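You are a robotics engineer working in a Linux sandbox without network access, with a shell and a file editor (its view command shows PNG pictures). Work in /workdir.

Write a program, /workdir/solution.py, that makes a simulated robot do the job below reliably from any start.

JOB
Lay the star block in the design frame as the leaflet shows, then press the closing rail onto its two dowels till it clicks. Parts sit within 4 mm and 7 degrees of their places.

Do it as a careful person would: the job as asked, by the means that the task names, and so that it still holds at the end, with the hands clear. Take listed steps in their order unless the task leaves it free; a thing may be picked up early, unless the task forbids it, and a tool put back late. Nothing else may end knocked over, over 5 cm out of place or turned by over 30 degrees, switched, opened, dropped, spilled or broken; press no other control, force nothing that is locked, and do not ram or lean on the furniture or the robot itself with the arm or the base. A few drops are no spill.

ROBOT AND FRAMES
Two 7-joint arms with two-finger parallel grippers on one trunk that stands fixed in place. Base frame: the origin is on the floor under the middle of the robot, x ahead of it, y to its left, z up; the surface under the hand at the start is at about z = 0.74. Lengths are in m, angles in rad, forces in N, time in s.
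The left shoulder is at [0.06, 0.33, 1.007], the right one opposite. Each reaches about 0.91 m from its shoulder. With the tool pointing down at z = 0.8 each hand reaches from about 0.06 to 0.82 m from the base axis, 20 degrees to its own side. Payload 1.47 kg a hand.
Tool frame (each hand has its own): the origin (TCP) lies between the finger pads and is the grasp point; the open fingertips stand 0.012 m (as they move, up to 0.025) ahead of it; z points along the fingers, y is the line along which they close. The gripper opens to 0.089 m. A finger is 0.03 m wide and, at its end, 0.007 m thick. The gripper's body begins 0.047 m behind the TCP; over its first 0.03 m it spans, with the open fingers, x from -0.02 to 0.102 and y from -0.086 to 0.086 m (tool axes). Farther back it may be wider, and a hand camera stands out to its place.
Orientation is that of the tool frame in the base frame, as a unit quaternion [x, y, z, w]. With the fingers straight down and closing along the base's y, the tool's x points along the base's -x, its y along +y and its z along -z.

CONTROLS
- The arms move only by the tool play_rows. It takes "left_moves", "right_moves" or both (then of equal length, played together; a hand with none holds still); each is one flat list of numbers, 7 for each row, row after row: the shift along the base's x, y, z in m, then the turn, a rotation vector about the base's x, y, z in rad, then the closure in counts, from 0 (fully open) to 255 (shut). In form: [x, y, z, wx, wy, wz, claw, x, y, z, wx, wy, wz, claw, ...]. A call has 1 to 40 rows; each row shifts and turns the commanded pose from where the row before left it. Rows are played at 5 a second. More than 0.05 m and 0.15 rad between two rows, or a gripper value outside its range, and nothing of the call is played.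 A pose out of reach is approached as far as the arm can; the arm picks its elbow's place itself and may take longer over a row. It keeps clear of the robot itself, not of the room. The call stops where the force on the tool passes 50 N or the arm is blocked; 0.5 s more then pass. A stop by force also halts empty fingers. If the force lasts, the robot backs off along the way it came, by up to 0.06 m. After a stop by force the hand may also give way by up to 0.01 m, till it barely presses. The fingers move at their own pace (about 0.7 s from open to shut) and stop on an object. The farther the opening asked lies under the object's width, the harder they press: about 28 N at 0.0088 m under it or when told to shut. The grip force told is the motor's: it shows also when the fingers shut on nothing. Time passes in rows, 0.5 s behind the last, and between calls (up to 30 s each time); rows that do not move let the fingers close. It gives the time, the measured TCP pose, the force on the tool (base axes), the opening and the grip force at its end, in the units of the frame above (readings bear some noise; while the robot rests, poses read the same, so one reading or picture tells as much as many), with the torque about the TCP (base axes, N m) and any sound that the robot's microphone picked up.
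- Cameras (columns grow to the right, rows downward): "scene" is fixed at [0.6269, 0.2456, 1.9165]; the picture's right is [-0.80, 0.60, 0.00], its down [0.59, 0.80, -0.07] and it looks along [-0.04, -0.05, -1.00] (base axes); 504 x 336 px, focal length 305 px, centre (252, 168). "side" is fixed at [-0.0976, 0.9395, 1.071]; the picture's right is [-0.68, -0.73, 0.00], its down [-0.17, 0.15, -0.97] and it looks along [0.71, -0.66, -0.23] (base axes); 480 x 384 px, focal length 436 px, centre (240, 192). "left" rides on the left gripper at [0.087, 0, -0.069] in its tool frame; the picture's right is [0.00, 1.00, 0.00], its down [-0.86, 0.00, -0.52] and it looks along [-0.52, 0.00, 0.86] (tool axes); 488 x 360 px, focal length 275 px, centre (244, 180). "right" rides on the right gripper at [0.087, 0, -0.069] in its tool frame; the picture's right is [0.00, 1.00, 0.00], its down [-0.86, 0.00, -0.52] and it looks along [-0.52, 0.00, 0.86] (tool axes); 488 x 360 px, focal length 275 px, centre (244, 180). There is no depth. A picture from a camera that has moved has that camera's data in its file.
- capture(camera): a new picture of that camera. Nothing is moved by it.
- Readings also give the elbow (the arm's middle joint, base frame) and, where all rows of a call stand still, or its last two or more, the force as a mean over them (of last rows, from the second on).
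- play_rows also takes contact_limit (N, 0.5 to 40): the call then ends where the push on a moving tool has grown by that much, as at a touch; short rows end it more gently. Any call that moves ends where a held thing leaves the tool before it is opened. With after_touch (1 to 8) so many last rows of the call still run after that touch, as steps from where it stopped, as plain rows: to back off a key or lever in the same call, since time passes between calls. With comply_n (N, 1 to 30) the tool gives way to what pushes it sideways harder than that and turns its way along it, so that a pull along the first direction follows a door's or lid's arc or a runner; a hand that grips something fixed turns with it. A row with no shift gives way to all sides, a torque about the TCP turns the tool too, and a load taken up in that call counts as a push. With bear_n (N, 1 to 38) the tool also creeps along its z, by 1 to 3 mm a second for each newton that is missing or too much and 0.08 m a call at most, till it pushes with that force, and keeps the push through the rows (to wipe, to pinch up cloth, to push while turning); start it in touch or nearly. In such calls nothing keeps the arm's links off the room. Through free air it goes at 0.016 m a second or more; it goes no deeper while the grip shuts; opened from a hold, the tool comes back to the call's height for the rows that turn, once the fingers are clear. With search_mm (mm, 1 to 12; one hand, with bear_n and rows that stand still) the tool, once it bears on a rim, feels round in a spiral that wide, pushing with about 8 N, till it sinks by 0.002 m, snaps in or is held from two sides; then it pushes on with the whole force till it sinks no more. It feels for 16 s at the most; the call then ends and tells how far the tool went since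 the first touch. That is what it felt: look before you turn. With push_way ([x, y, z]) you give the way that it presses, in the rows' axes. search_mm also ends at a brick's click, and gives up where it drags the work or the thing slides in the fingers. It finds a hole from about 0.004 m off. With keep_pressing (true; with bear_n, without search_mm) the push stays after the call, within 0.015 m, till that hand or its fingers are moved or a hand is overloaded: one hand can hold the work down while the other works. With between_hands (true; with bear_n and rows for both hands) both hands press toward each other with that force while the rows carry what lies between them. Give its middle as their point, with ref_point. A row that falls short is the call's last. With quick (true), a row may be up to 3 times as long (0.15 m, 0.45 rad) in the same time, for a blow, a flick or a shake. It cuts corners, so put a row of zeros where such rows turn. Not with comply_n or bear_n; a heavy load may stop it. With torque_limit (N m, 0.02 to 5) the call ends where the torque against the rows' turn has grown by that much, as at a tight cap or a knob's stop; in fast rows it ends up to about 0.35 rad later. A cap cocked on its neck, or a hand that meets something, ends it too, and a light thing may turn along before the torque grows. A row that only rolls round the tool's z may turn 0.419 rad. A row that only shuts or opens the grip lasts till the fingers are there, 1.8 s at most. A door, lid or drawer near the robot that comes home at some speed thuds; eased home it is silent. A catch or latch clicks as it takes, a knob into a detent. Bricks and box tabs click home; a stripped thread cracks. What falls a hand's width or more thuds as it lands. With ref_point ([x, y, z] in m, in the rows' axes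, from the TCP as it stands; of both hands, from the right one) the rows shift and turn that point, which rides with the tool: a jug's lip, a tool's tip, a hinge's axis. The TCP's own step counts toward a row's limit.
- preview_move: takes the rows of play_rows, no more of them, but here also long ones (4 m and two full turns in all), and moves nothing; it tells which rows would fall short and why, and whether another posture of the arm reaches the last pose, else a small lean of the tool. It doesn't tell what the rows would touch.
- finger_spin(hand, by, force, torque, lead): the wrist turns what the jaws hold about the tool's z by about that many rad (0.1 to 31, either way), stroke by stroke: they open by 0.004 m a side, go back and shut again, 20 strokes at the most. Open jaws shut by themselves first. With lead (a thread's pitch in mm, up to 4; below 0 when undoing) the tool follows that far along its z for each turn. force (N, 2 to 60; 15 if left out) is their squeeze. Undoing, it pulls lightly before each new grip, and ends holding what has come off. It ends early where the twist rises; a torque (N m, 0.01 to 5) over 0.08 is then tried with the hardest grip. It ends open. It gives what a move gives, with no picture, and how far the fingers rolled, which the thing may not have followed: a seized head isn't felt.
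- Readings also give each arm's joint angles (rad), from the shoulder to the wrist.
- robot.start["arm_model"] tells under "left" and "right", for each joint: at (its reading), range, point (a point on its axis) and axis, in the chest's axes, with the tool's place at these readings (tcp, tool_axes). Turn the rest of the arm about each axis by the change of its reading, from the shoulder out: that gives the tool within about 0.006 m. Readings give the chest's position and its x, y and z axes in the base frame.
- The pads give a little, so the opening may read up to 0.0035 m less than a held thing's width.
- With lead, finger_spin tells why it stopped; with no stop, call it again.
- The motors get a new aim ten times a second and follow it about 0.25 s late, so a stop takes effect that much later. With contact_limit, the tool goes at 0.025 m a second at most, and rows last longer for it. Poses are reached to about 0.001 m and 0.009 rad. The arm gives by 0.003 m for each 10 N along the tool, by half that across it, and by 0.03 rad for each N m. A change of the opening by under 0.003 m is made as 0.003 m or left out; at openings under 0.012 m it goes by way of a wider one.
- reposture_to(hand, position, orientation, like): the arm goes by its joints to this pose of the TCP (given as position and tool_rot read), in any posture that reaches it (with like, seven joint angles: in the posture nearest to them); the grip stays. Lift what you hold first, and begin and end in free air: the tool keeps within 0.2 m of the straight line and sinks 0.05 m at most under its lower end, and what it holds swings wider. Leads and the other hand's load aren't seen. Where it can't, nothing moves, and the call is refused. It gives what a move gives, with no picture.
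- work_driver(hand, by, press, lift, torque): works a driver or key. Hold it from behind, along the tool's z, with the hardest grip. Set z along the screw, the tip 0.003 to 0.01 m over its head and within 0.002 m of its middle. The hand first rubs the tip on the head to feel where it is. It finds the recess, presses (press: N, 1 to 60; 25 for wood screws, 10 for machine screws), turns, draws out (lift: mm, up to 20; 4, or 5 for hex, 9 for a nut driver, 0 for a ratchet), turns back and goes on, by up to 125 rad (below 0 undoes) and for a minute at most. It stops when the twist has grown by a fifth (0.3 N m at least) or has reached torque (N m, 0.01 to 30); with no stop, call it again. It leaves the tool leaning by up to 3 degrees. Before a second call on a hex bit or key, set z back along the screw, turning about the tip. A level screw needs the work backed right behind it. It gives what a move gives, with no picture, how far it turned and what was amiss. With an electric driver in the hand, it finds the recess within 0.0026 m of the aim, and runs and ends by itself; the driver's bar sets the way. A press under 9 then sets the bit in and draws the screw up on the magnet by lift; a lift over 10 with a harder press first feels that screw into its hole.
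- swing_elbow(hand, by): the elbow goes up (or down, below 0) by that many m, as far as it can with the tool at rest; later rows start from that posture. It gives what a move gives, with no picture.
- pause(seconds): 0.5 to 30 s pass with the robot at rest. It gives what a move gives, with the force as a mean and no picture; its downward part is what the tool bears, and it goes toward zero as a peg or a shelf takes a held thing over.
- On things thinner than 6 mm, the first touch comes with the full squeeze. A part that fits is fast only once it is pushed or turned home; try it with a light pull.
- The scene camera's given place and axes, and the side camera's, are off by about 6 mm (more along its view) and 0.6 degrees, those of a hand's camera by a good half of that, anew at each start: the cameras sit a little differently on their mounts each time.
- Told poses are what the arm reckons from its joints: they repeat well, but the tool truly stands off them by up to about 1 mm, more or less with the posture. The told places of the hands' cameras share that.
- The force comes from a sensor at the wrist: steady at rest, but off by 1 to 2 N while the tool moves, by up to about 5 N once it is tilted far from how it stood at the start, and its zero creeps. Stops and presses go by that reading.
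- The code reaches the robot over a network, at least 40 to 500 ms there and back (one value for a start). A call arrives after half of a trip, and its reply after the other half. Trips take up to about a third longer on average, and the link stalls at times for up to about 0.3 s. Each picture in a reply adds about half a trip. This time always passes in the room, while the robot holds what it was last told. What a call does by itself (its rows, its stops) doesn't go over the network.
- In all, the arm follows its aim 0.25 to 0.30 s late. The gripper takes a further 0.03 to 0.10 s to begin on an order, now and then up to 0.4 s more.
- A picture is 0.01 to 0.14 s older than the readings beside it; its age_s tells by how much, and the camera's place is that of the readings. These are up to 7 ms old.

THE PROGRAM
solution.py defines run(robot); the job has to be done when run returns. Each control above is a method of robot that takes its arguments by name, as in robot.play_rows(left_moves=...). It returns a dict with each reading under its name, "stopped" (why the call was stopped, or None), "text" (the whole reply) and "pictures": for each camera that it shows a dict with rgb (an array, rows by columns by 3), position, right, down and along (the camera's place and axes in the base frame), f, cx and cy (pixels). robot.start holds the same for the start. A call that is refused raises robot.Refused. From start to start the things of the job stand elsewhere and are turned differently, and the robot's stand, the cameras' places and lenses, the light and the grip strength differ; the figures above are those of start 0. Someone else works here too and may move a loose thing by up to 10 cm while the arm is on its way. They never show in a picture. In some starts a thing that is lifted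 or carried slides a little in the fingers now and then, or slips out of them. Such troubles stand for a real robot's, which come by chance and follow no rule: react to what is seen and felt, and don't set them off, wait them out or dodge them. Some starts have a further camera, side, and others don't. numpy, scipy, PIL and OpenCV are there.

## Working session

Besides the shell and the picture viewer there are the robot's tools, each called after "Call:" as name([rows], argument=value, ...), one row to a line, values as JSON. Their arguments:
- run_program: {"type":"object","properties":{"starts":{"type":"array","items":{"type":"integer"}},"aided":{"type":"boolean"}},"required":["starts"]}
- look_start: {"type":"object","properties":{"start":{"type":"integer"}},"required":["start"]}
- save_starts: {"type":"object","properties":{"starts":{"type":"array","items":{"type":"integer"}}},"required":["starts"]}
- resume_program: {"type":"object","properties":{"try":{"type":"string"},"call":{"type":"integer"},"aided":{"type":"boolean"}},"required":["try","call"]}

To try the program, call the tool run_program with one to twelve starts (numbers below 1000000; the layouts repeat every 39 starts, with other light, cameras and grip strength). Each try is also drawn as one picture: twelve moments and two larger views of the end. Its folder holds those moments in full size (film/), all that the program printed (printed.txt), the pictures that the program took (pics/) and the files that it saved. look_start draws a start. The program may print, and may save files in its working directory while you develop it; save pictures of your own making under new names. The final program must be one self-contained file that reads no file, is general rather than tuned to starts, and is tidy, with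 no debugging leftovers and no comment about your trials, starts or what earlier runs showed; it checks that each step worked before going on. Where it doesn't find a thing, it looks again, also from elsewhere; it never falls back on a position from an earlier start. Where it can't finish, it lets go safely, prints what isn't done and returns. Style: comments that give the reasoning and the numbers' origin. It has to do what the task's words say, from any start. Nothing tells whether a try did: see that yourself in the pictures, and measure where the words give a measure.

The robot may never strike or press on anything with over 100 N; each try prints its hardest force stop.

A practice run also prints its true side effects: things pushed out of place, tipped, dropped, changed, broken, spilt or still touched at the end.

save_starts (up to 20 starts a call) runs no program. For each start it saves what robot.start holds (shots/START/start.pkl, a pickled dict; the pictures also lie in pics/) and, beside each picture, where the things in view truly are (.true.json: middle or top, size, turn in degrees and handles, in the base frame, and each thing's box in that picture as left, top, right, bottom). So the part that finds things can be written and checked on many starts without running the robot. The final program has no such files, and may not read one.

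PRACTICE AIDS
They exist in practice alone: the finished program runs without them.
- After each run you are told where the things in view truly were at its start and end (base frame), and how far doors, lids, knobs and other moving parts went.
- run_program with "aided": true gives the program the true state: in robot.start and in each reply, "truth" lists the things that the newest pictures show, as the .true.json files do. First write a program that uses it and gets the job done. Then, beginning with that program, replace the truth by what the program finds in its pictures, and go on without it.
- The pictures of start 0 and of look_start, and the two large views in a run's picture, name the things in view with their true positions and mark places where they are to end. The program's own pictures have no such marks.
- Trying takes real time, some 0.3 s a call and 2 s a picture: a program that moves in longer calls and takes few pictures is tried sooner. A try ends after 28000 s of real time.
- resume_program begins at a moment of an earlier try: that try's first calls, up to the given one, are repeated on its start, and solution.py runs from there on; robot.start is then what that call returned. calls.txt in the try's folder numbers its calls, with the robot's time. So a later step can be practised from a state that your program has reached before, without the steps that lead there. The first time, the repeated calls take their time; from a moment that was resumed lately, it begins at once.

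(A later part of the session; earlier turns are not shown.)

View /workdir/runs/037_start1188/film.png

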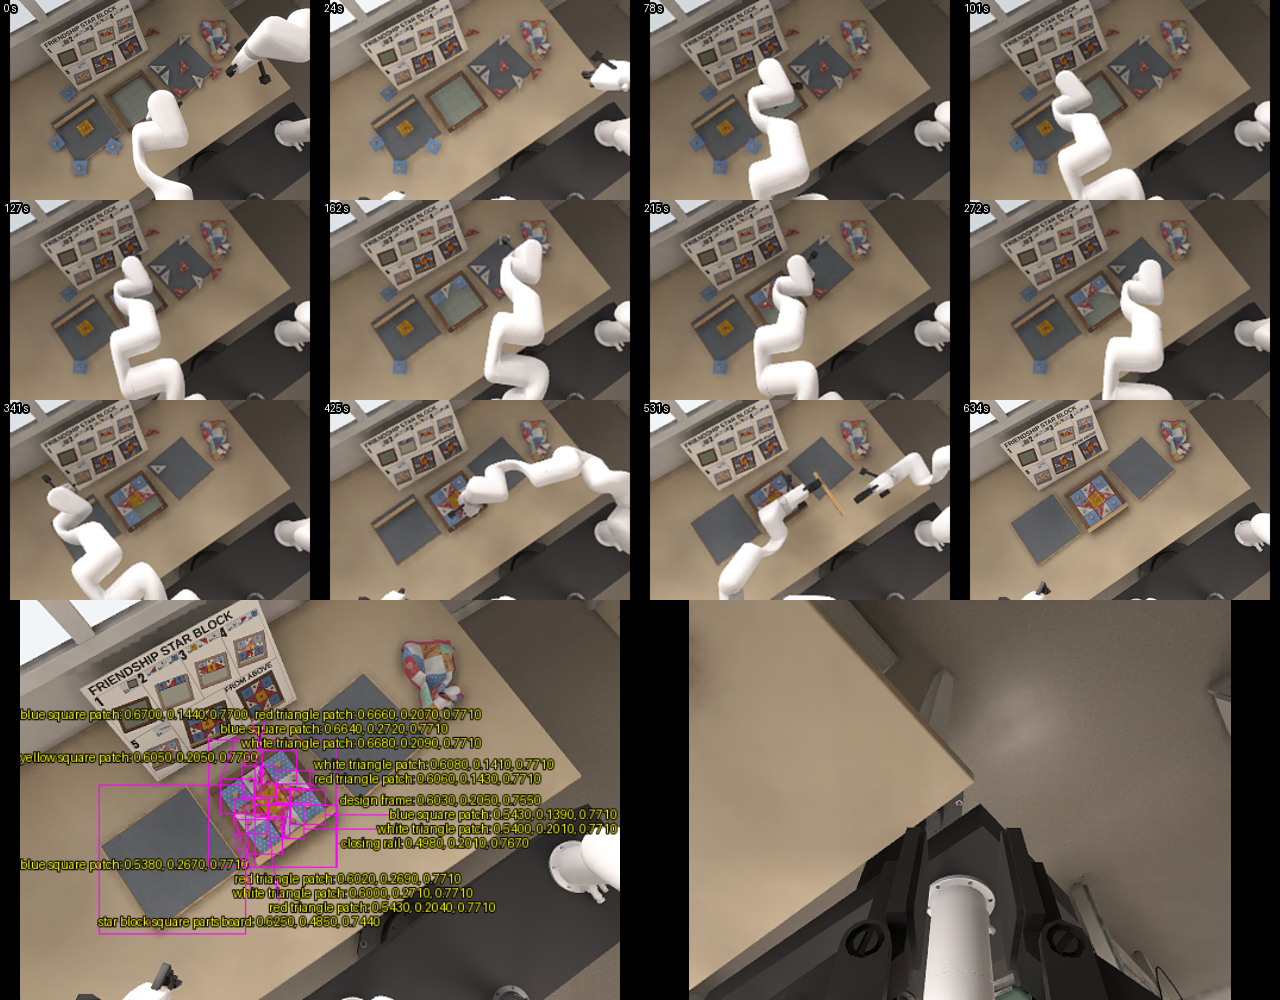

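Call:
run_program(starts=[1194,1195,1196,1197,1198,1199,1200,1201])

```text
start 1194: the program ran to its end; ended at 512 s after 309 calls; force stops 0; side effects: none; picture: runs/038_start1194/film.png
truly, at the start (base frame, m): design frame middle [0.604, 0.102, 0.755], turned -87.0 degrees; yellow square patch middle [0.562, 0.414, 0.759], turned -91.0 degrees; blue square patch middle [0.456, 0.446, 0.759], turned -4.0 degrees; red triangle patch middle [0.481, -0.091, 0.759], turned -88.0 degrees; white triangle patch middle [0.482, -0.174, 0.759], turned -93.0 degrees; blue square patch middle [0.581, 0.288, 0.759], turned -4.0 degrees; red triangle patch middle [0.565, -0.176, 0.759], turned 3.0 degrees; white triangle patch middle [0.352, -0.292, 0.752], turned 98.0 degrees; blue square patch middle [0.589, 0.502, 0.759], turned -90.0 degrees; red triangle patch middle [0.565, -0.256, 0.759], turned -92.0 degrees; white triangle patch middle [0.567, -0.091, 0.759], turned 178.0 degrees; blue square patch middle [0.546, 0.616, 0.751], turned -63.0 degrees; red triangle patch middle [0.782, -0.191, 0.752], turned -39.0 degrees; white triangle patch middle [0.647, -0.09, 0.759], turned -87.0 degrees; closing rail middle [0.665, 0.387, 0.756], turned 75.0 degrees; star block triangle parts board middle [0.566, -0.175, 0.744], turned -90.0 degrees
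truly, at the end (base frame, m): design frame middle [0.604, 0.102, 0.755], turned -87.0 degrees; yellow square patch middle [0.606, 0.102, 0.771], turned -88.0 degrees; blue square patch middle [0.544, 0.035, 0.77], turned -88.0 degrees; red triangle patch middle [0.604, 0.165, 0.771], turned 92.0 degrees; white triangle patch middle [0.6, 0.168, 0.771], turned -87.0 degrees; blue square patch middle [0.665, 0.169, 0.77], turned 2.0 degrees; red triangle patch middle [0.667, 0.104, 0.771], turned 2.0 degrees; white triangle patch middle [0.669, 0.106, 0.771], turned -178.0 degrees; blue square patch middle [0.539, 0.164, 0.77], turned -87.0 degrees; red triangle patch middle [0.607, 0.04, 0.771], turned -87.0 degrees; white triangle patch middle [0.609, 0.038, 0.771], turned 93.0 degrees; blue square patch middle [0.671, 0.042, 0.77], turned -87.0 degrees; red triangle patch middle [0.542, 0.102, 0.771], turned -179.0 degrees; white triangle patch middle [0.54, 0.096, 0.771], turned 2.0 degrees; closing rail middle [0.498, 0.097, 0.767], turned -87.0 degrees; star block square parts board middle [0.562, 0.414, 0.744], turned -94.0 degrees
Done: the star block is laid and the rail has clicked home.

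start 1195: the program ran to its end; ended at 604 s after 324 calls; force stops 0; side effects: none; picture: runs/038_start1195/film.png
truly, at the start (base frame, m): design frame middle [0.648, 0.165, 0.755], turned -92.0 degrees; yellow square patch middle [0.697, 0.466, 0.759], turned -90.0 degrees; blue square patch middle [0.484, 0.348, 0.751], turned 85.0 degrees; red triangle patch middle [0.584, -0.026, 0.759], turned -94.0 degrees; white triangle patch middle [0.576, -0.109, 0.759], turned -99.0 degrees; blue square patch middle [0.397, 0.404, 0.751], turned 94.0 degrees; red triangle patch middle [0.658, -0.12, 0.759], turned -3.0 degrees; white triangle patch middle [0.503, -0.234, 0.752], turned -50.0 degrees; blue square patch middle [0.426, 0.535, 0.751], turned -27.0 degrees; red triangle patch middle [0.689, -0.258, 0.759], turned -160.0 degrees; white triangle patch middle [0.67, -0.035, 0.759], turned 172.0 degrees; blue square patch middle [0.701, 0.591, 0.759], turned 135.0 degrees; red triangle patch middle [0.796, -0.206, 0.757], turned 95.0 degrees; white triangle patch middle [0.75, -0.043, 0.759], turned -93.0 degrees; closing rail middle [0.802, 0.434, 0.756], turned 104.0 degrees; doll quilt middle [0.691, -0.382, 0.759], its own corners [[0.667, -0.424, 0.741], [0.602, -0.371, 0.741], [0.823, -0.382, 0.741], [0.775, -0.497, 0.741]], 26% lying open
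truly, at the end (base frame, m): design frame middle [0.648, 0.166, 0.755], turned -93.0 degrees; yellow square patch middle [0.65, 0.166, 0.77], turned -93.0 degrees; blue square patch middle [0.715, 0.227, 0.77], turned 88.0 degrees; red triangle patch middle [0.711, 0.161, 0.771], turned -3.0 degrees; white triangle patch middle [0.65, 0.231, 0.771], turned -92.0 degrees; blue square patch middle [0.583, 0.104, 0.771], turned -3.0 degrees; red triangle patch middle [0.654, 0.228, 0.771], turned 88.0 degrees; white triangle patch middle [0.647, 0.1, 0.771], turned 88.0 degrees; blue square patch middle [0.709, 0.099, 0.77], turned -92.0 degrees; red triangle patch middle [0.645, 0.103, 0.771], turned -92.0 degrees; white triangle patch middle [0.713, 0.164, 0.771], turned 178.0 degrees; blue square patch middle [0.589, 0.233, 0.771], turned 87.0 degrees; red triangle patch middle [0.588, 0.169, 0.771], turned 178.0 degrees; white triangle patch middle [0.585, 0.167, 0.771], turned -2.0 degrees; closing rail middle [0.543, 0.17, 0.767], turned -93.0 degrees
Looking again: the red part has moved.
Done: the star block is laid and the rail has clicked home.

start 1196: the program ran to its end; ended at 536 s after 295 calls; force stops 0; side effects: none; picture: runs/038_start1196/film.png
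truly, at the start (base frame, m): design frame middle [0.59, 0.101, 0.755], turned -89.0 degrees; yellow square patch middle [0.569, 0.39, 0.759], turned -85.0 degrees; blue square patch middle [0.382, 0.601, 0.751], turned -153.0 degrees; red triangle patch middle [0.502, -0.08, 0.759], turned -88.0 degrees; white triangle patch middle [0.336, -0.031, 0.752], turned 5.0 degrees; blue square patch middle [0.461, 0.379, 0.759], turned 118.0 degrees; red triangle patch middle [0.585, -0.166, 0.759], turned 3.0 degrees; white triangle patch middle [0.455, -0.267, 0.76], turned -43.0 degrees; blue square patch middle [0.583, 0.516, 0.759], turned 180.0 degrees; red triangle patch middle [0.787, -0.171, 0.752], turned -25.0 degrees; white triangle patch middle [0.587, -0.08, 0.759], turned 178.0 degrees; blue square patch middle [0.51, 0.283, 0.759], turned -87.0 degrees; red triangle patch middle [0.705, -0.267, 0.759], turned -18.0 degrees; white triangle patch middle [0.668, -0.08, 0.759], turned -87.0 degrees; closing rail middle [0.645, 0.475, 0.756], turned -89.0 degrees; doll quilt middle [0.591, -0.432, 0.759], its own corners [[0.567, -0.474, 0.741], [0.502, -0.421, 0.741], [0.723, -0.432, 0.741], [0.675, -0.547, 0.741]], 26% lying open
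truly, at the end (base frame, m): design frame middle [0.59, 0.101, 0.755], turned -89.0 degrees; yellow square patch middle [0.591, 0.101, 0.771], turned -88.0 degrees; blue square patch middle [0.53, 0.035, 0.77], turned 91.0 degrees; red triangle patch middle [0.591, 0.039, 0.771], turned -88.0 degrees; white triangle patch middle [0.588, 0.166, 0.771], turned -88.0 degrees; blue square patch middle [0.653, 0.166, 0.77], turned 91.0 degrees; red triangle patch middle [0.652, 0.102, 0.771], turned 2.0 degrees; white triangle patch middle [0.593, 0.036, 0.771], turned 91.0 degrees; blue square patch middle [0.527, 0.164, 0.771], turned -178.0 degrees; red triangle patch middle [0.529, 0.1, 0.771], turned -178.0 degrees; white triangle patch middle [0.655, 0.104, 0.771], turned -178.0 degrees; blue square patch middle [0.655, 0.038, 0.77], turned -89.0 degrees; red triangle patch middle [0.591, 0.164, 0.771], turned 92.0 degrees; white triangle patch middle [0.527, 0.097, 0.771], turned 2.0 degrees; closing rail middle [0.485, 0.098, 0.767], turned 91.0 degrees; doll quilt middle [0.591, -0.432, 0.759], its own corners [[0.567, -0.474, 0.741], [0.502, -0.421, 0.741], [0.723, -0.432, 0.741], [0.675, -0.547, 0.741]], 26% lying open
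Done: the star block is laid and the rail has clicked home.

start 1197: the program ran to its end; ended at 625 s after 385 calls; force stops 0; side effects: none; picture: runs/038_start1197/film.png
truly, at the start (base frame, m): design frame middle [0.584, 0.24, 0.755], turned -89.0 degrees; yellow square patch middle [0.611, 0.524, 0.759], turned -88.0 degrees; blue square patch middle [0.308, 0.578, 0.751], turned -68.0 degrees; red triangle patch middle [0.389, 0.073, 0.752], turned 108.0 degrees; white triangle patch middle [0.512, -0.078, 0.759], turned -88.0 degrees; blue square patch middle [0.463, 0.484, 0.757], turned 131.0 degrees; red triangle patch middle [0.595, -0.074, 0.759], turned 8.0 degrees; white triangle patch middle [0.444, -0.237, 0.752], turned 121.0 degrees; blue square patch middle [0.612, 0.607, 0.759], turned -87.0 degrees; red triangle patch middle [0.602, -0.154, 0.759], turned -87.0 degrees; white triangle patch middle [0.59, 0.011, 0.759], turned -177.0 degrees; blue square patch middle [0.377, 0.297, 0.751], turned -162.0 degrees; red triangle patch middle [0.72, -0.099, 0.759], turned -62.0 degrees; white triangle patch middle [0.67, 0.018, 0.759], turned -82.0 degrees; closing rail middle [0.802, 0.5, 0.753], turned -3.0 degrees; star block triangle parts board middle [0.596, -0.073, 0.744], turned -85.0 degrees
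truly, at the end (base frame, m): design frame middle [0.584, 0.24, 0.755], turned -89.0 degrees; yellow square patch middle [0.585, 0.24, 0.771], turned -88.0 degrees; blue square patch middle [0.521, 0.303, 0.771], turned -178.0 degrees; red triangle patch middle [0.584, 0.303, 0.771], turned 91.0 degrees; white triangle patch middle [0.582, 0.306, 0.771], turned -88.0 degrees; blue square patch middle [0.648, 0.177, 0.77], turned 91.0 degrees; red triangle patch middle [0.647, 0.24, 0.771], turned 1.0 degrees; white triangle patch middle [0.648, 0.243, 0.771], turned -179.0 degrees; blue square patch middle [0.646, 0.305, 0.771], turned -89.0 degrees; red triangle patch middle [0.584, 0.177, 0.771], turned -89.0 degrees; white triangle patch middle [0.587, 0.175, 0.771], turned 91.0 degrees; blue square patch middle [0.522, 0.175, 0.771], turned -179.0 degrees; red triangle patch middle [0.522, 0.241, 0.771], turned -179.0 degrees; white triangle patch middle [0.52, 0.237, 0.771], turned 1.0 degrees; closing rail middle [0.478, 0.238, 0.767], turned -89.0 degrees; star block square parts board middle [0.611, 0.524, 0.744], turned -91.0 degrees
Looking again: the red part does not go into its place.
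Done: the star block is laid and the rail has clicked home.

start 1198: the program ran to its end; ended at 676 s after 341 calls; force stops 0; side effects: none; picture: runs/038_start1198/film.png
truly, at the start (base frame, m): design frame middle [0.559, 0.218, 0.755], turned -91.0 degrees; yellow square patch middle [0.586, 0.505, 0.759], turned -87.0 degrees; blue square patch middle [0.57, 0.614, 0.759], turned -7.0 degrees; red triangle patch middle [0.502, 0.02, 0.759], turned -88.0 degrees; white triangle patch middle [0.502, -0.063, 0.759], turned -93.0 degrees; blue square patch middle [0.408, 0.531, 0.751], turned 47.0 degrees; red triangle patch middle [0.585, -0.066, 0.759], turned 3.0 degrees; white triangle patch middle [0.514, -0.198, 0.759], turned 4.0 degrees; blue square patch middle [0.321, 0.334, 0.751], turned 147.0 degrees; red triangle patch middle [0.636, -0.185, 0.759], turned -127.0 degrees; white triangle patch middle [0.587, 0.02, 0.759], turned 178.0 degrees; blue square patch middle [0.72, 0.486, 0.759], turned 64.0 degrees; red triangle patch middle [0.796, -0.063, 0.752], turned -30.0 degrees; white triangle patch middle [0.711, 0.034, 0.759], turned -62.0 degrees; closing rail middle [0.57, 0.714, 0.748], turned 180.0 degrees; doll quilt middle [0.591, -0.332, 0.759], its own corners [[0.567, -0.374, 0.741], [0.502, -0.321, 0.741], [0.723, -0.332, 0.741], [0.675, -0.447, 0.741]], 26% lying open
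truly, at the end (base frame, m): design frame middle [0.559, 0.218, 0.755], turned -91.0 degrees; yellow square patch middle [0.56, 0.218, 0.77], turned -92.0 degrees; blue square patch middle [0.621, 0.152, 0.771], turned -91.0 degrees; red triangle patch middle [0.562, 0.281, 0.771], turned 88.0 degrees; white triangle patch middle [0.56, 0.284, 0.771], turned -91.0 degrees; blue square patch middle [0.624, 0.281, 0.77], turned -2.0 degrees; red triangle patch middle [0.621, 0.215, 0.771], turned -2.0 degrees; white triangle patch middle [0.559, 0.152, 0.771], turned 89.0 degrees; blue square patch middle [0.495, 0.155, 0.771], turned 89.0 degrees; red triangle patch middle [0.556, 0.155, 0.771], turned -92.0 degrees; white triangle patch middle [0.623, 0.217, 0.771], turned 178.0 degrees; blue square patch middle [0.499, 0.284, 0.771], turned -1.0 degrees; red triangle patch middle [0.498, 0.221, 0.771], turned 178.0 degrees; white triangle patch middle [0.495, 0.218, 0.771], turned -3.0 degrees; closing rail middle [0.453, 0.221, 0.767], turned -91.0 degrees; star block square parts board middle [0.586, 0.505, 0.744], turned -90.0 degrees
Looking again: no rail part is to be seen within reach.
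Looking again: no rail part is to be seen within reach.
Done: the star block is laid and the rail has clicked home.

start 1199: the program ran to its end; ended at 642 s after 309 calls; force stops 0; side effects: none; picture: runs/038_start1199/film.png
truly, at the start (base frame, m): design frame middle [0.589, 0.116, 0.755], turned -90.0 degrees; yellow square patch middle [0.583, 0.44, 0.759], turned -88.0 degrees; blue square patch middle [0.465, 0.5, 0.759], turned 78.0 degrees; red triangle patch middle [0.346, 0.137, 0.752], turned 29.0 degrees; white triangle patch middle [0.427, -0.198, 0.76], turned -64.0 degrees; blue square patch middle [0.445, 0.365, 0.758], turned -114.0 degrees; red triangle patch middle [0.558, -0.174, 0.759], turned -1.0 degrees; white triangle patch middle [0.438, -0.295, 0.76], turned 81.0 degrees; blue square patch middle [0.654, 0.59, 0.756], turned 89.0 degrees; red triangle patch middle [0.641, -0.291, 0.759], turned 5.0 degrees; white triangle patch middle [0.566, -0.089, 0.759], turned 174.0 degrees; blue square patch middle [0.582, 0.357, 0.759], turned -93.0 degrees; red triangle patch middle [0.766, -0.208, 0.752], turned 101.0 degrees; white triangle patch middle [0.646, -0.094, 0.759], turned -91.0 degrees; closing rail middle [0.743, 0.429, 0.754], turned 155.0 degrees; star block triangle parts board middle [0.559, -0.173, 0.744], turned -94.0 degrees
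truly, at the end (base frame, m): design frame middle [0.589, 0.117, 0.755], turned -90.0 degrees; yellow square patch middle [0.59, 0.116, 0.771], turned -90.0 degrees; blue square patch middle [0.652, 0.181, 0.771], turned 0.0 degrees; red triangle patch middle [0.589, 0.053, 0.771], turned -90.0 degrees; white triangle patch middle [0.588, 0.182, 0.771], turned -89.0 degrees; blue square patch middle [0.526, 0.052, 0.77], turned -90.0 degrees; red triangle patch middle [0.651, 0.115, 0.771], turned 0.0 degrees; white triangle patch middle [0.592, 0.051, 0.771], turned 90.0 degrees; blue square patch middle [0.526, 0.181, 0.771], turned 0.0 degrees; red triangle patch middle [0.528, 0.116, 0.771], turned -180.0 degrees; white triangle patch middle [0.653, 0.118, 0.771], turned -179.0 degrees; blue square patch middle [0.653, 0.053, 0.77], turned -90.0 degrees; red triangle patch middle [0.591, 0.179, 0.771], turned 90.0 degrees; white triangle patch middle [0.525, 0.114, 0.771], turned 0.0 degrees; closing rail middle [0.483, 0.116, 0.767], turned 90.0 degrees; doll quilt middle [0.591, -0.432, 0.759], its own corners [[0.567, -0.474, 0.741], [0.502, -0.421, 0.741], [0.723, -0.432, 0.741], [0.675, -0.547, 0.741]], 26% lying open
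Looking again: stopped in row 4 (right hand): the held thing left the tool; the commanded pose is now the measured one.
Done: the star block is laid and the rail has clicked home.

start 1200: the program ran to its end; ended at 503 s after 316 calls; force stops 0; side effects: none; picture: runs/038_start1200/film.png
truly, at the start (base frame, m): design frame middle [0.572, 0.22, 0.755], turned -91.0 degrees; yellow square patch middle [0.586, 0.505, 0.759], turned -87.0 degrees; blue square patch middle [0.398, 0.485, 0.751], turned 57.0 degrees; red triangle patch middle [0.504, 0.014, 0.759], turned -99.0 degrees; white triangle patch middle [0.489, -0.067, 0.759], turned -104.0 degrees; blue square patch middle [0.657, 0.713, 0.751], turned -51.0 degrees; red triangle patch middle [0.57, -0.086, 0.759], turned -8.0 degrees; white triangle patch middle [0.475, -0.152, 0.759], turned 81.0 degrees; blue square patch middle [0.586, 0.588, 0.759], turned -86.0 degrees; red triangle patch middle [0.589, -0.207, 0.759], turned 61.0 degrees; white triangle patch middle [0.589, -0.002, 0.759], turned 167.0 degrees; blue square patch middle [0.547, 0.405, 0.759], turned -80.0 degrees; red triangle patch middle [0.678, -0.084, 0.759], turned 50.0 degrees; white triangle patch middle [0.351, 0.092, 0.752], turned 166.0 degrees; closing rail middle [0.821, 0.574, 0.748], turned 109.0 degrees; doll quilt middle [0.591, -0.332, 0.759], its own corners [[0.567, -0.374, 0.741], [0.502, -0.321, 0.741], [0.723, -0.332, 0.741], [0.675, -0.447, 0.741]], 26% lying open
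truly, at the end (base frame, m): design frame middle [0.571, 0.22, 0.755], turned -91.0 degrees; yellow square patch middle [0.572, 0.22, 0.771], turned -92.0 degrees; blue square patch middle [0.634, 0.155, 0.771], turned -92.0 degrees; red triangle patch middle [0.569, 0.157, 0.771], turned -92.0 degrees; white triangle patch middle [0.508, 0.218, 0.771], turned -1.0 degrees; blue square patch middle [0.511, 0.285, 0.771], turned -92.0 degrees; red triangle patch middle [0.633, 0.217, 0.771], turned -2.0 degrees; white triangle patch middle [0.637, 0.22, 0.771], turned 178.0 degrees; blue square patch middle [0.636, 0.281, 0.77], turned -91.0 degrees; red triangle patch middle [0.51, 0.222, 0.771], turned 179.0 degrees; white triangle patch middle [0.572, 0.285, 0.771], turned -92.0 degrees; blue square patch middle [0.507, 0.157, 0.77], turned -91.0 degrees; red triangle patch middle [0.574, 0.282, 0.771], turned 89.0 degrees; white triangle patch middle [0.572, 0.154, 0.771], turned 88.0 degrees; closing rail middle [0.466, 0.222, 0.767], turned -91.0 degrees; star block square parts board middle [0.586, 0.505, 0.744], turned -90.0 degrees
Looking again: the blue part has moved.
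Done: the star block is laid and the rail has clicked home.

start 1201: the program ran to its end; ended at 628 s after 328 calls; force stops 0; side effects: none; picture: runs/038_start1201/film.png
truly, at the start (base frame, m): design frame middle [0.611, 0.119, 0.755], turned -84.0 degrees; yellow square patch middle [0.636, 0.405, 0.759], turned -87.0 degrees; blue square patch middle [0.468, 0.594, 0.751], turned -112.0 degrees; red triangle patch middle [0.518, -0.109, 0.759], turned -81.0 degrees; white triangle patch middle [0.528, -0.192, 0.759], turned -86.0 degrees; blue square patch middle [0.337, 0.196, 0.751], turned -134.0 degrees; red triangle patch middle [0.611, -0.185, 0.759], turned 10.0 degrees; white triangle patch middle [0.514, -0.308, 0.759], turned -52.0 degrees; blue square patch middle [0.562, 0.605, 0.751], turned 85.0 degrees; red triangle patch middle [0.619, -0.294, 0.759], turned 60.0 degrees; white triangle patch middle [0.603, -0.099, 0.759], turned -175.0 degrees; blue square patch middle [0.484, 0.406, 0.756], turned 174.0 degrees; red triangle patch middle [0.872, -0.185, 0.752], turned 31.0 degrees; white triangle patch middle [0.706, -0.082, 0.759], turned -175.0 degrees; closing rail middle [0.754, 0.456, 0.756], turned -58.0 degrees; star block triangle parts board middle [0.612, -0.183, 0.744], turned -83.0 degrees
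truly, at the end (base frame, m): design frame middle [0.611, 0.119, 0.755], turned -84.0 degrees; yellow square patch middle [0.612, 0.119, 0.77], turned -84.0 degrees; blue square patch middle [0.667, 0.189, 0.77], turned -174.0 degrees; red triangle patch middle [0.673, 0.124, 0.771], turned 6.0 degrees; white triangle patch middle [0.603, 0.184, 0.771], turned -84.0 degrees; blue square patch middle [0.556, 0.048, 0.771], turned -174.0 degrees; red triangle patch middle [0.616, 0.056, 0.771], turned -84.0 degrees; white triangle patch middle [0.547, 0.11, 0.771], turned 5.0 degrees; blue square patch middle [0.68, 0.061, 0.771], turned 6.0 degrees; red triangle patch middle [0.607, 0.181, 0.771], turned 96.0 degrees; white triangle patch middle [0.675, 0.126, 0.771], turned -174.0 degrees; blue square patch middle [0.542, 0.177, 0.771], turned 96.0 degrees; red triangle patch middle [0.55, 0.114, 0.771], turned -174.0 degrees; white triangle patch middle [0.618, 0.054, 0.771], turned 96.0 degrees; closing rail middle [0.505, 0.108, 0.767], turned -84.0 degrees; doll quilt middle [0.641, -0.432, 0.759], its own corners [[0.617, -0.474, 0.741], [0.552, -0.421, 0.741], [0.773, -0.432, 0.741], [0.725, -0.547, 0.741]], 26% lying open
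Done: the star block is laid and the rail has clicked home.
```

```bash
cd /workdir && cat > e38.txt <<'EOF'
1194|f 604 102 755 -87;y 606 102 771 -88;b 544 35 770 -88;r 604 165 771 92;w 600 168 771 -87;b 665 169 770 2;r 667 104 771 2;w 669 106 771 -178;b 539 164 770 -87;r 607 40 771 -87;w 609 38 771 93;b 671 42 770 -87;r 542 102 771 -179;w 540 96 771 2;l 498 97 767 -87
1195|f 648 166 755 -93;y 650 166 770 -93;b 715 227 770 88;r 711 161 771 -3;w 650 231 771 -92;b 583 104 771 -3;r 654 228 771 88;w 647 100 771 88;b 709 99 770 -92;r 645 103 771 -92;w 713 164 771 178;b 589 233 771 87;r 588 169 771 178;w 585 167 771 -2;l 543 170 767 -93
1196|f 590 101 755 -89;y 591 101 771 -88;b 530 35 770 91;r 591 39 771 -88;w 588 166 771 -88;b 653 166 770 91;r 652 102 771 2;w 593 36 771 91;b 527 164 771 -178;r 529 100 771 -178;w 655 104 771 -178;b 655 38 770 -89;r 591 164 771 92;w 527 97 771 2;l 485 98 767 91
1197|f 584 240 755 -89;y 585 240 771 -88;b 521 303 771 -178;r 584 303 771 91;w 582 306 771 -88;b 648 177 770 91;r 647 240 771 1;w 648 243 771 -179;b 646 305 771 -89;r 584 177 771 -89;w 587 175 771 91;b 522 175 771 -179;r 522 241 771 -179;w 520 237 771 1;l 478 238 767 -89
1198|f 559 218 755 -91;y 560 218 770 -92;b 621 152 771 -91;r 562 281 771 88;w 560 284 771 -91;b 624 281 770 -2;r 621 215 771 -2;w 559 152 771 89;b 495 155 771 89;r 556 155 771 -92;w 623 217 771 178;b 499 284 771 -1;r 498 221 771 178;w 495 218 771 -3;l 453 221 767 -91
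1199|f 589 117 755 -90;y 590 116 771 -90;b 652 181 771 0;r 589 53 771 -90;w 588 182 771 -89;b 526 52 770 -90;r 651 115 771 0;w 592 51 771 90;b 526 181 771 0;r 528 116 771 -180;w 653 118 771 -179;b 653 53 770 -90;r 591 179 771 90;w 525 114 771 0;l 483 116 767 90
1200|f 571 220 755 -91;y 572 220 771 -92;b 634 155 771 -92;r 569 157 771 -92;w 508 218 771 -1;b 511 285 771 -92;r 633 217 771 -2;w 637 220 771 178;b 636 281 770 -91;r 510 222 771 179;w 572 285 771 -92;b 507 157 770 -91;r 574 282 771 89;w 572 154 771 88;l 466 222 767 -91
1201|f 611 119 755 -84;y 612 119 770 -84;b 667 189 770 -174;r 673 124 771 6;w 603 184 771 -84;b 556 48 771 -174;r 616 56 771 -84;w 547 110 771 5;b 680 61 771 6;r 607 181 771 96;w 675 126 771 -174;b 542 177 771 96;r 550 114 771 -174;w 618 54 771 96;l 505 108 767 -84
EOF
python3 chk.py e38.txt; cmp solution.py final_a.py && echo same; ls runs | tail -20; wc -l solution.py; cat chk.py
```

```text
1194 14 worst shift 2.6 mm, turn 2 deg, patch z 770-771, rail z 767 shift 0.7
1195 14 worst shift 2.6 mm, turn 1 deg, patch z 770-771, rail z 767 shift 1.6
1196 14 worst shift 2.8 mm, turn 1 deg, patch z 770-771, rail z 767 shift 1.3
1197 14 worst shift 1.8 mm, turn 1 deg, patch z 770-771, rail z 767 shift 0.4
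1198 14 worst shift 2.8 mm, turn 2 deg, patch z 770-771, rail z 767 shift 1.2
1199 14 worst shift 2.6 mm, turn 1 deg, patch z 770-771, rail z 767 shift 1.0
1200 14 worst shift 2.7 mm, turn 1 deg, patch z 770-771, rail z 767 shift 0.7
1201 14 worst shift 1.9 mm, turn 1 deg, patch z 770-771, rail z 767 shift 0.9
same
037_start1182
037_start1183
037_start1184
037_start1185
037_start1186
037_start1187
037_start1188
037_start1189
037_start1190
037_start1191
037_start1192
037_start1193
038_start1194
038_start1195
038_start1196
038_start1197
038_start1198
038_start1199
038_start1200
038_start1201
1688 solution.py
# measures pasted true end poses: "start | kind x y z yaw ; ..." in mm and degrees
exec(open('dv.py').read())
K=dict(f='frame',y='yellow',b='blue',r='red',w='white',l='rail')
for line in open(sys.argv[1]):
    name,rest=line.split('|');T=[(K[p.split()[0]],*map(float,p.split()[1:])) for p in rest.split(';')]
    F=flat(T[0][1]*MM,T[0][2]*MM,0,(T[0][4]+90)*DEG);out={}
    for k,x,y,z,a in T[1:]:
        Q=F.inv()*flat(x*MM,y*MM,0,(a+(180 if k=='rail' else 0))*DEG);sh=SHAPES[k]
        if k=='rail': Q=F.inv()*flat(x*MM,y*MM,0,a*DEG)
        if sh is TRIANGLE: Q=Q.shifted(Q.R@[-.0122,-.0122,0])
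        i=min((i for i in range(14) if STEPS[i][0]==k),key=lambda i:apart(Q,STEPS[i][1]));S=STEPS[i][1]
        Q=sh.turned_like(Q,S);m=np.r_[sh.outline.mean(0),0]
        out[i]=(np.linalg.norm((Q(m)-S(m))[:2])/MM,abs(wrap(Q.yaw-S.yaw))/DEG,z)
    A=np.array([out[i] for i in sorted(out)])
    print(name,len(out),'worst shift %.1f mm, turn %.0f deg, patch z %d-%d, rail z %d shift %.1f'%(A[:,0].max(),A[:,1].max(),A[:13,2].min(),A[:13,2].max(),A[13,2],A[13,0]))
```

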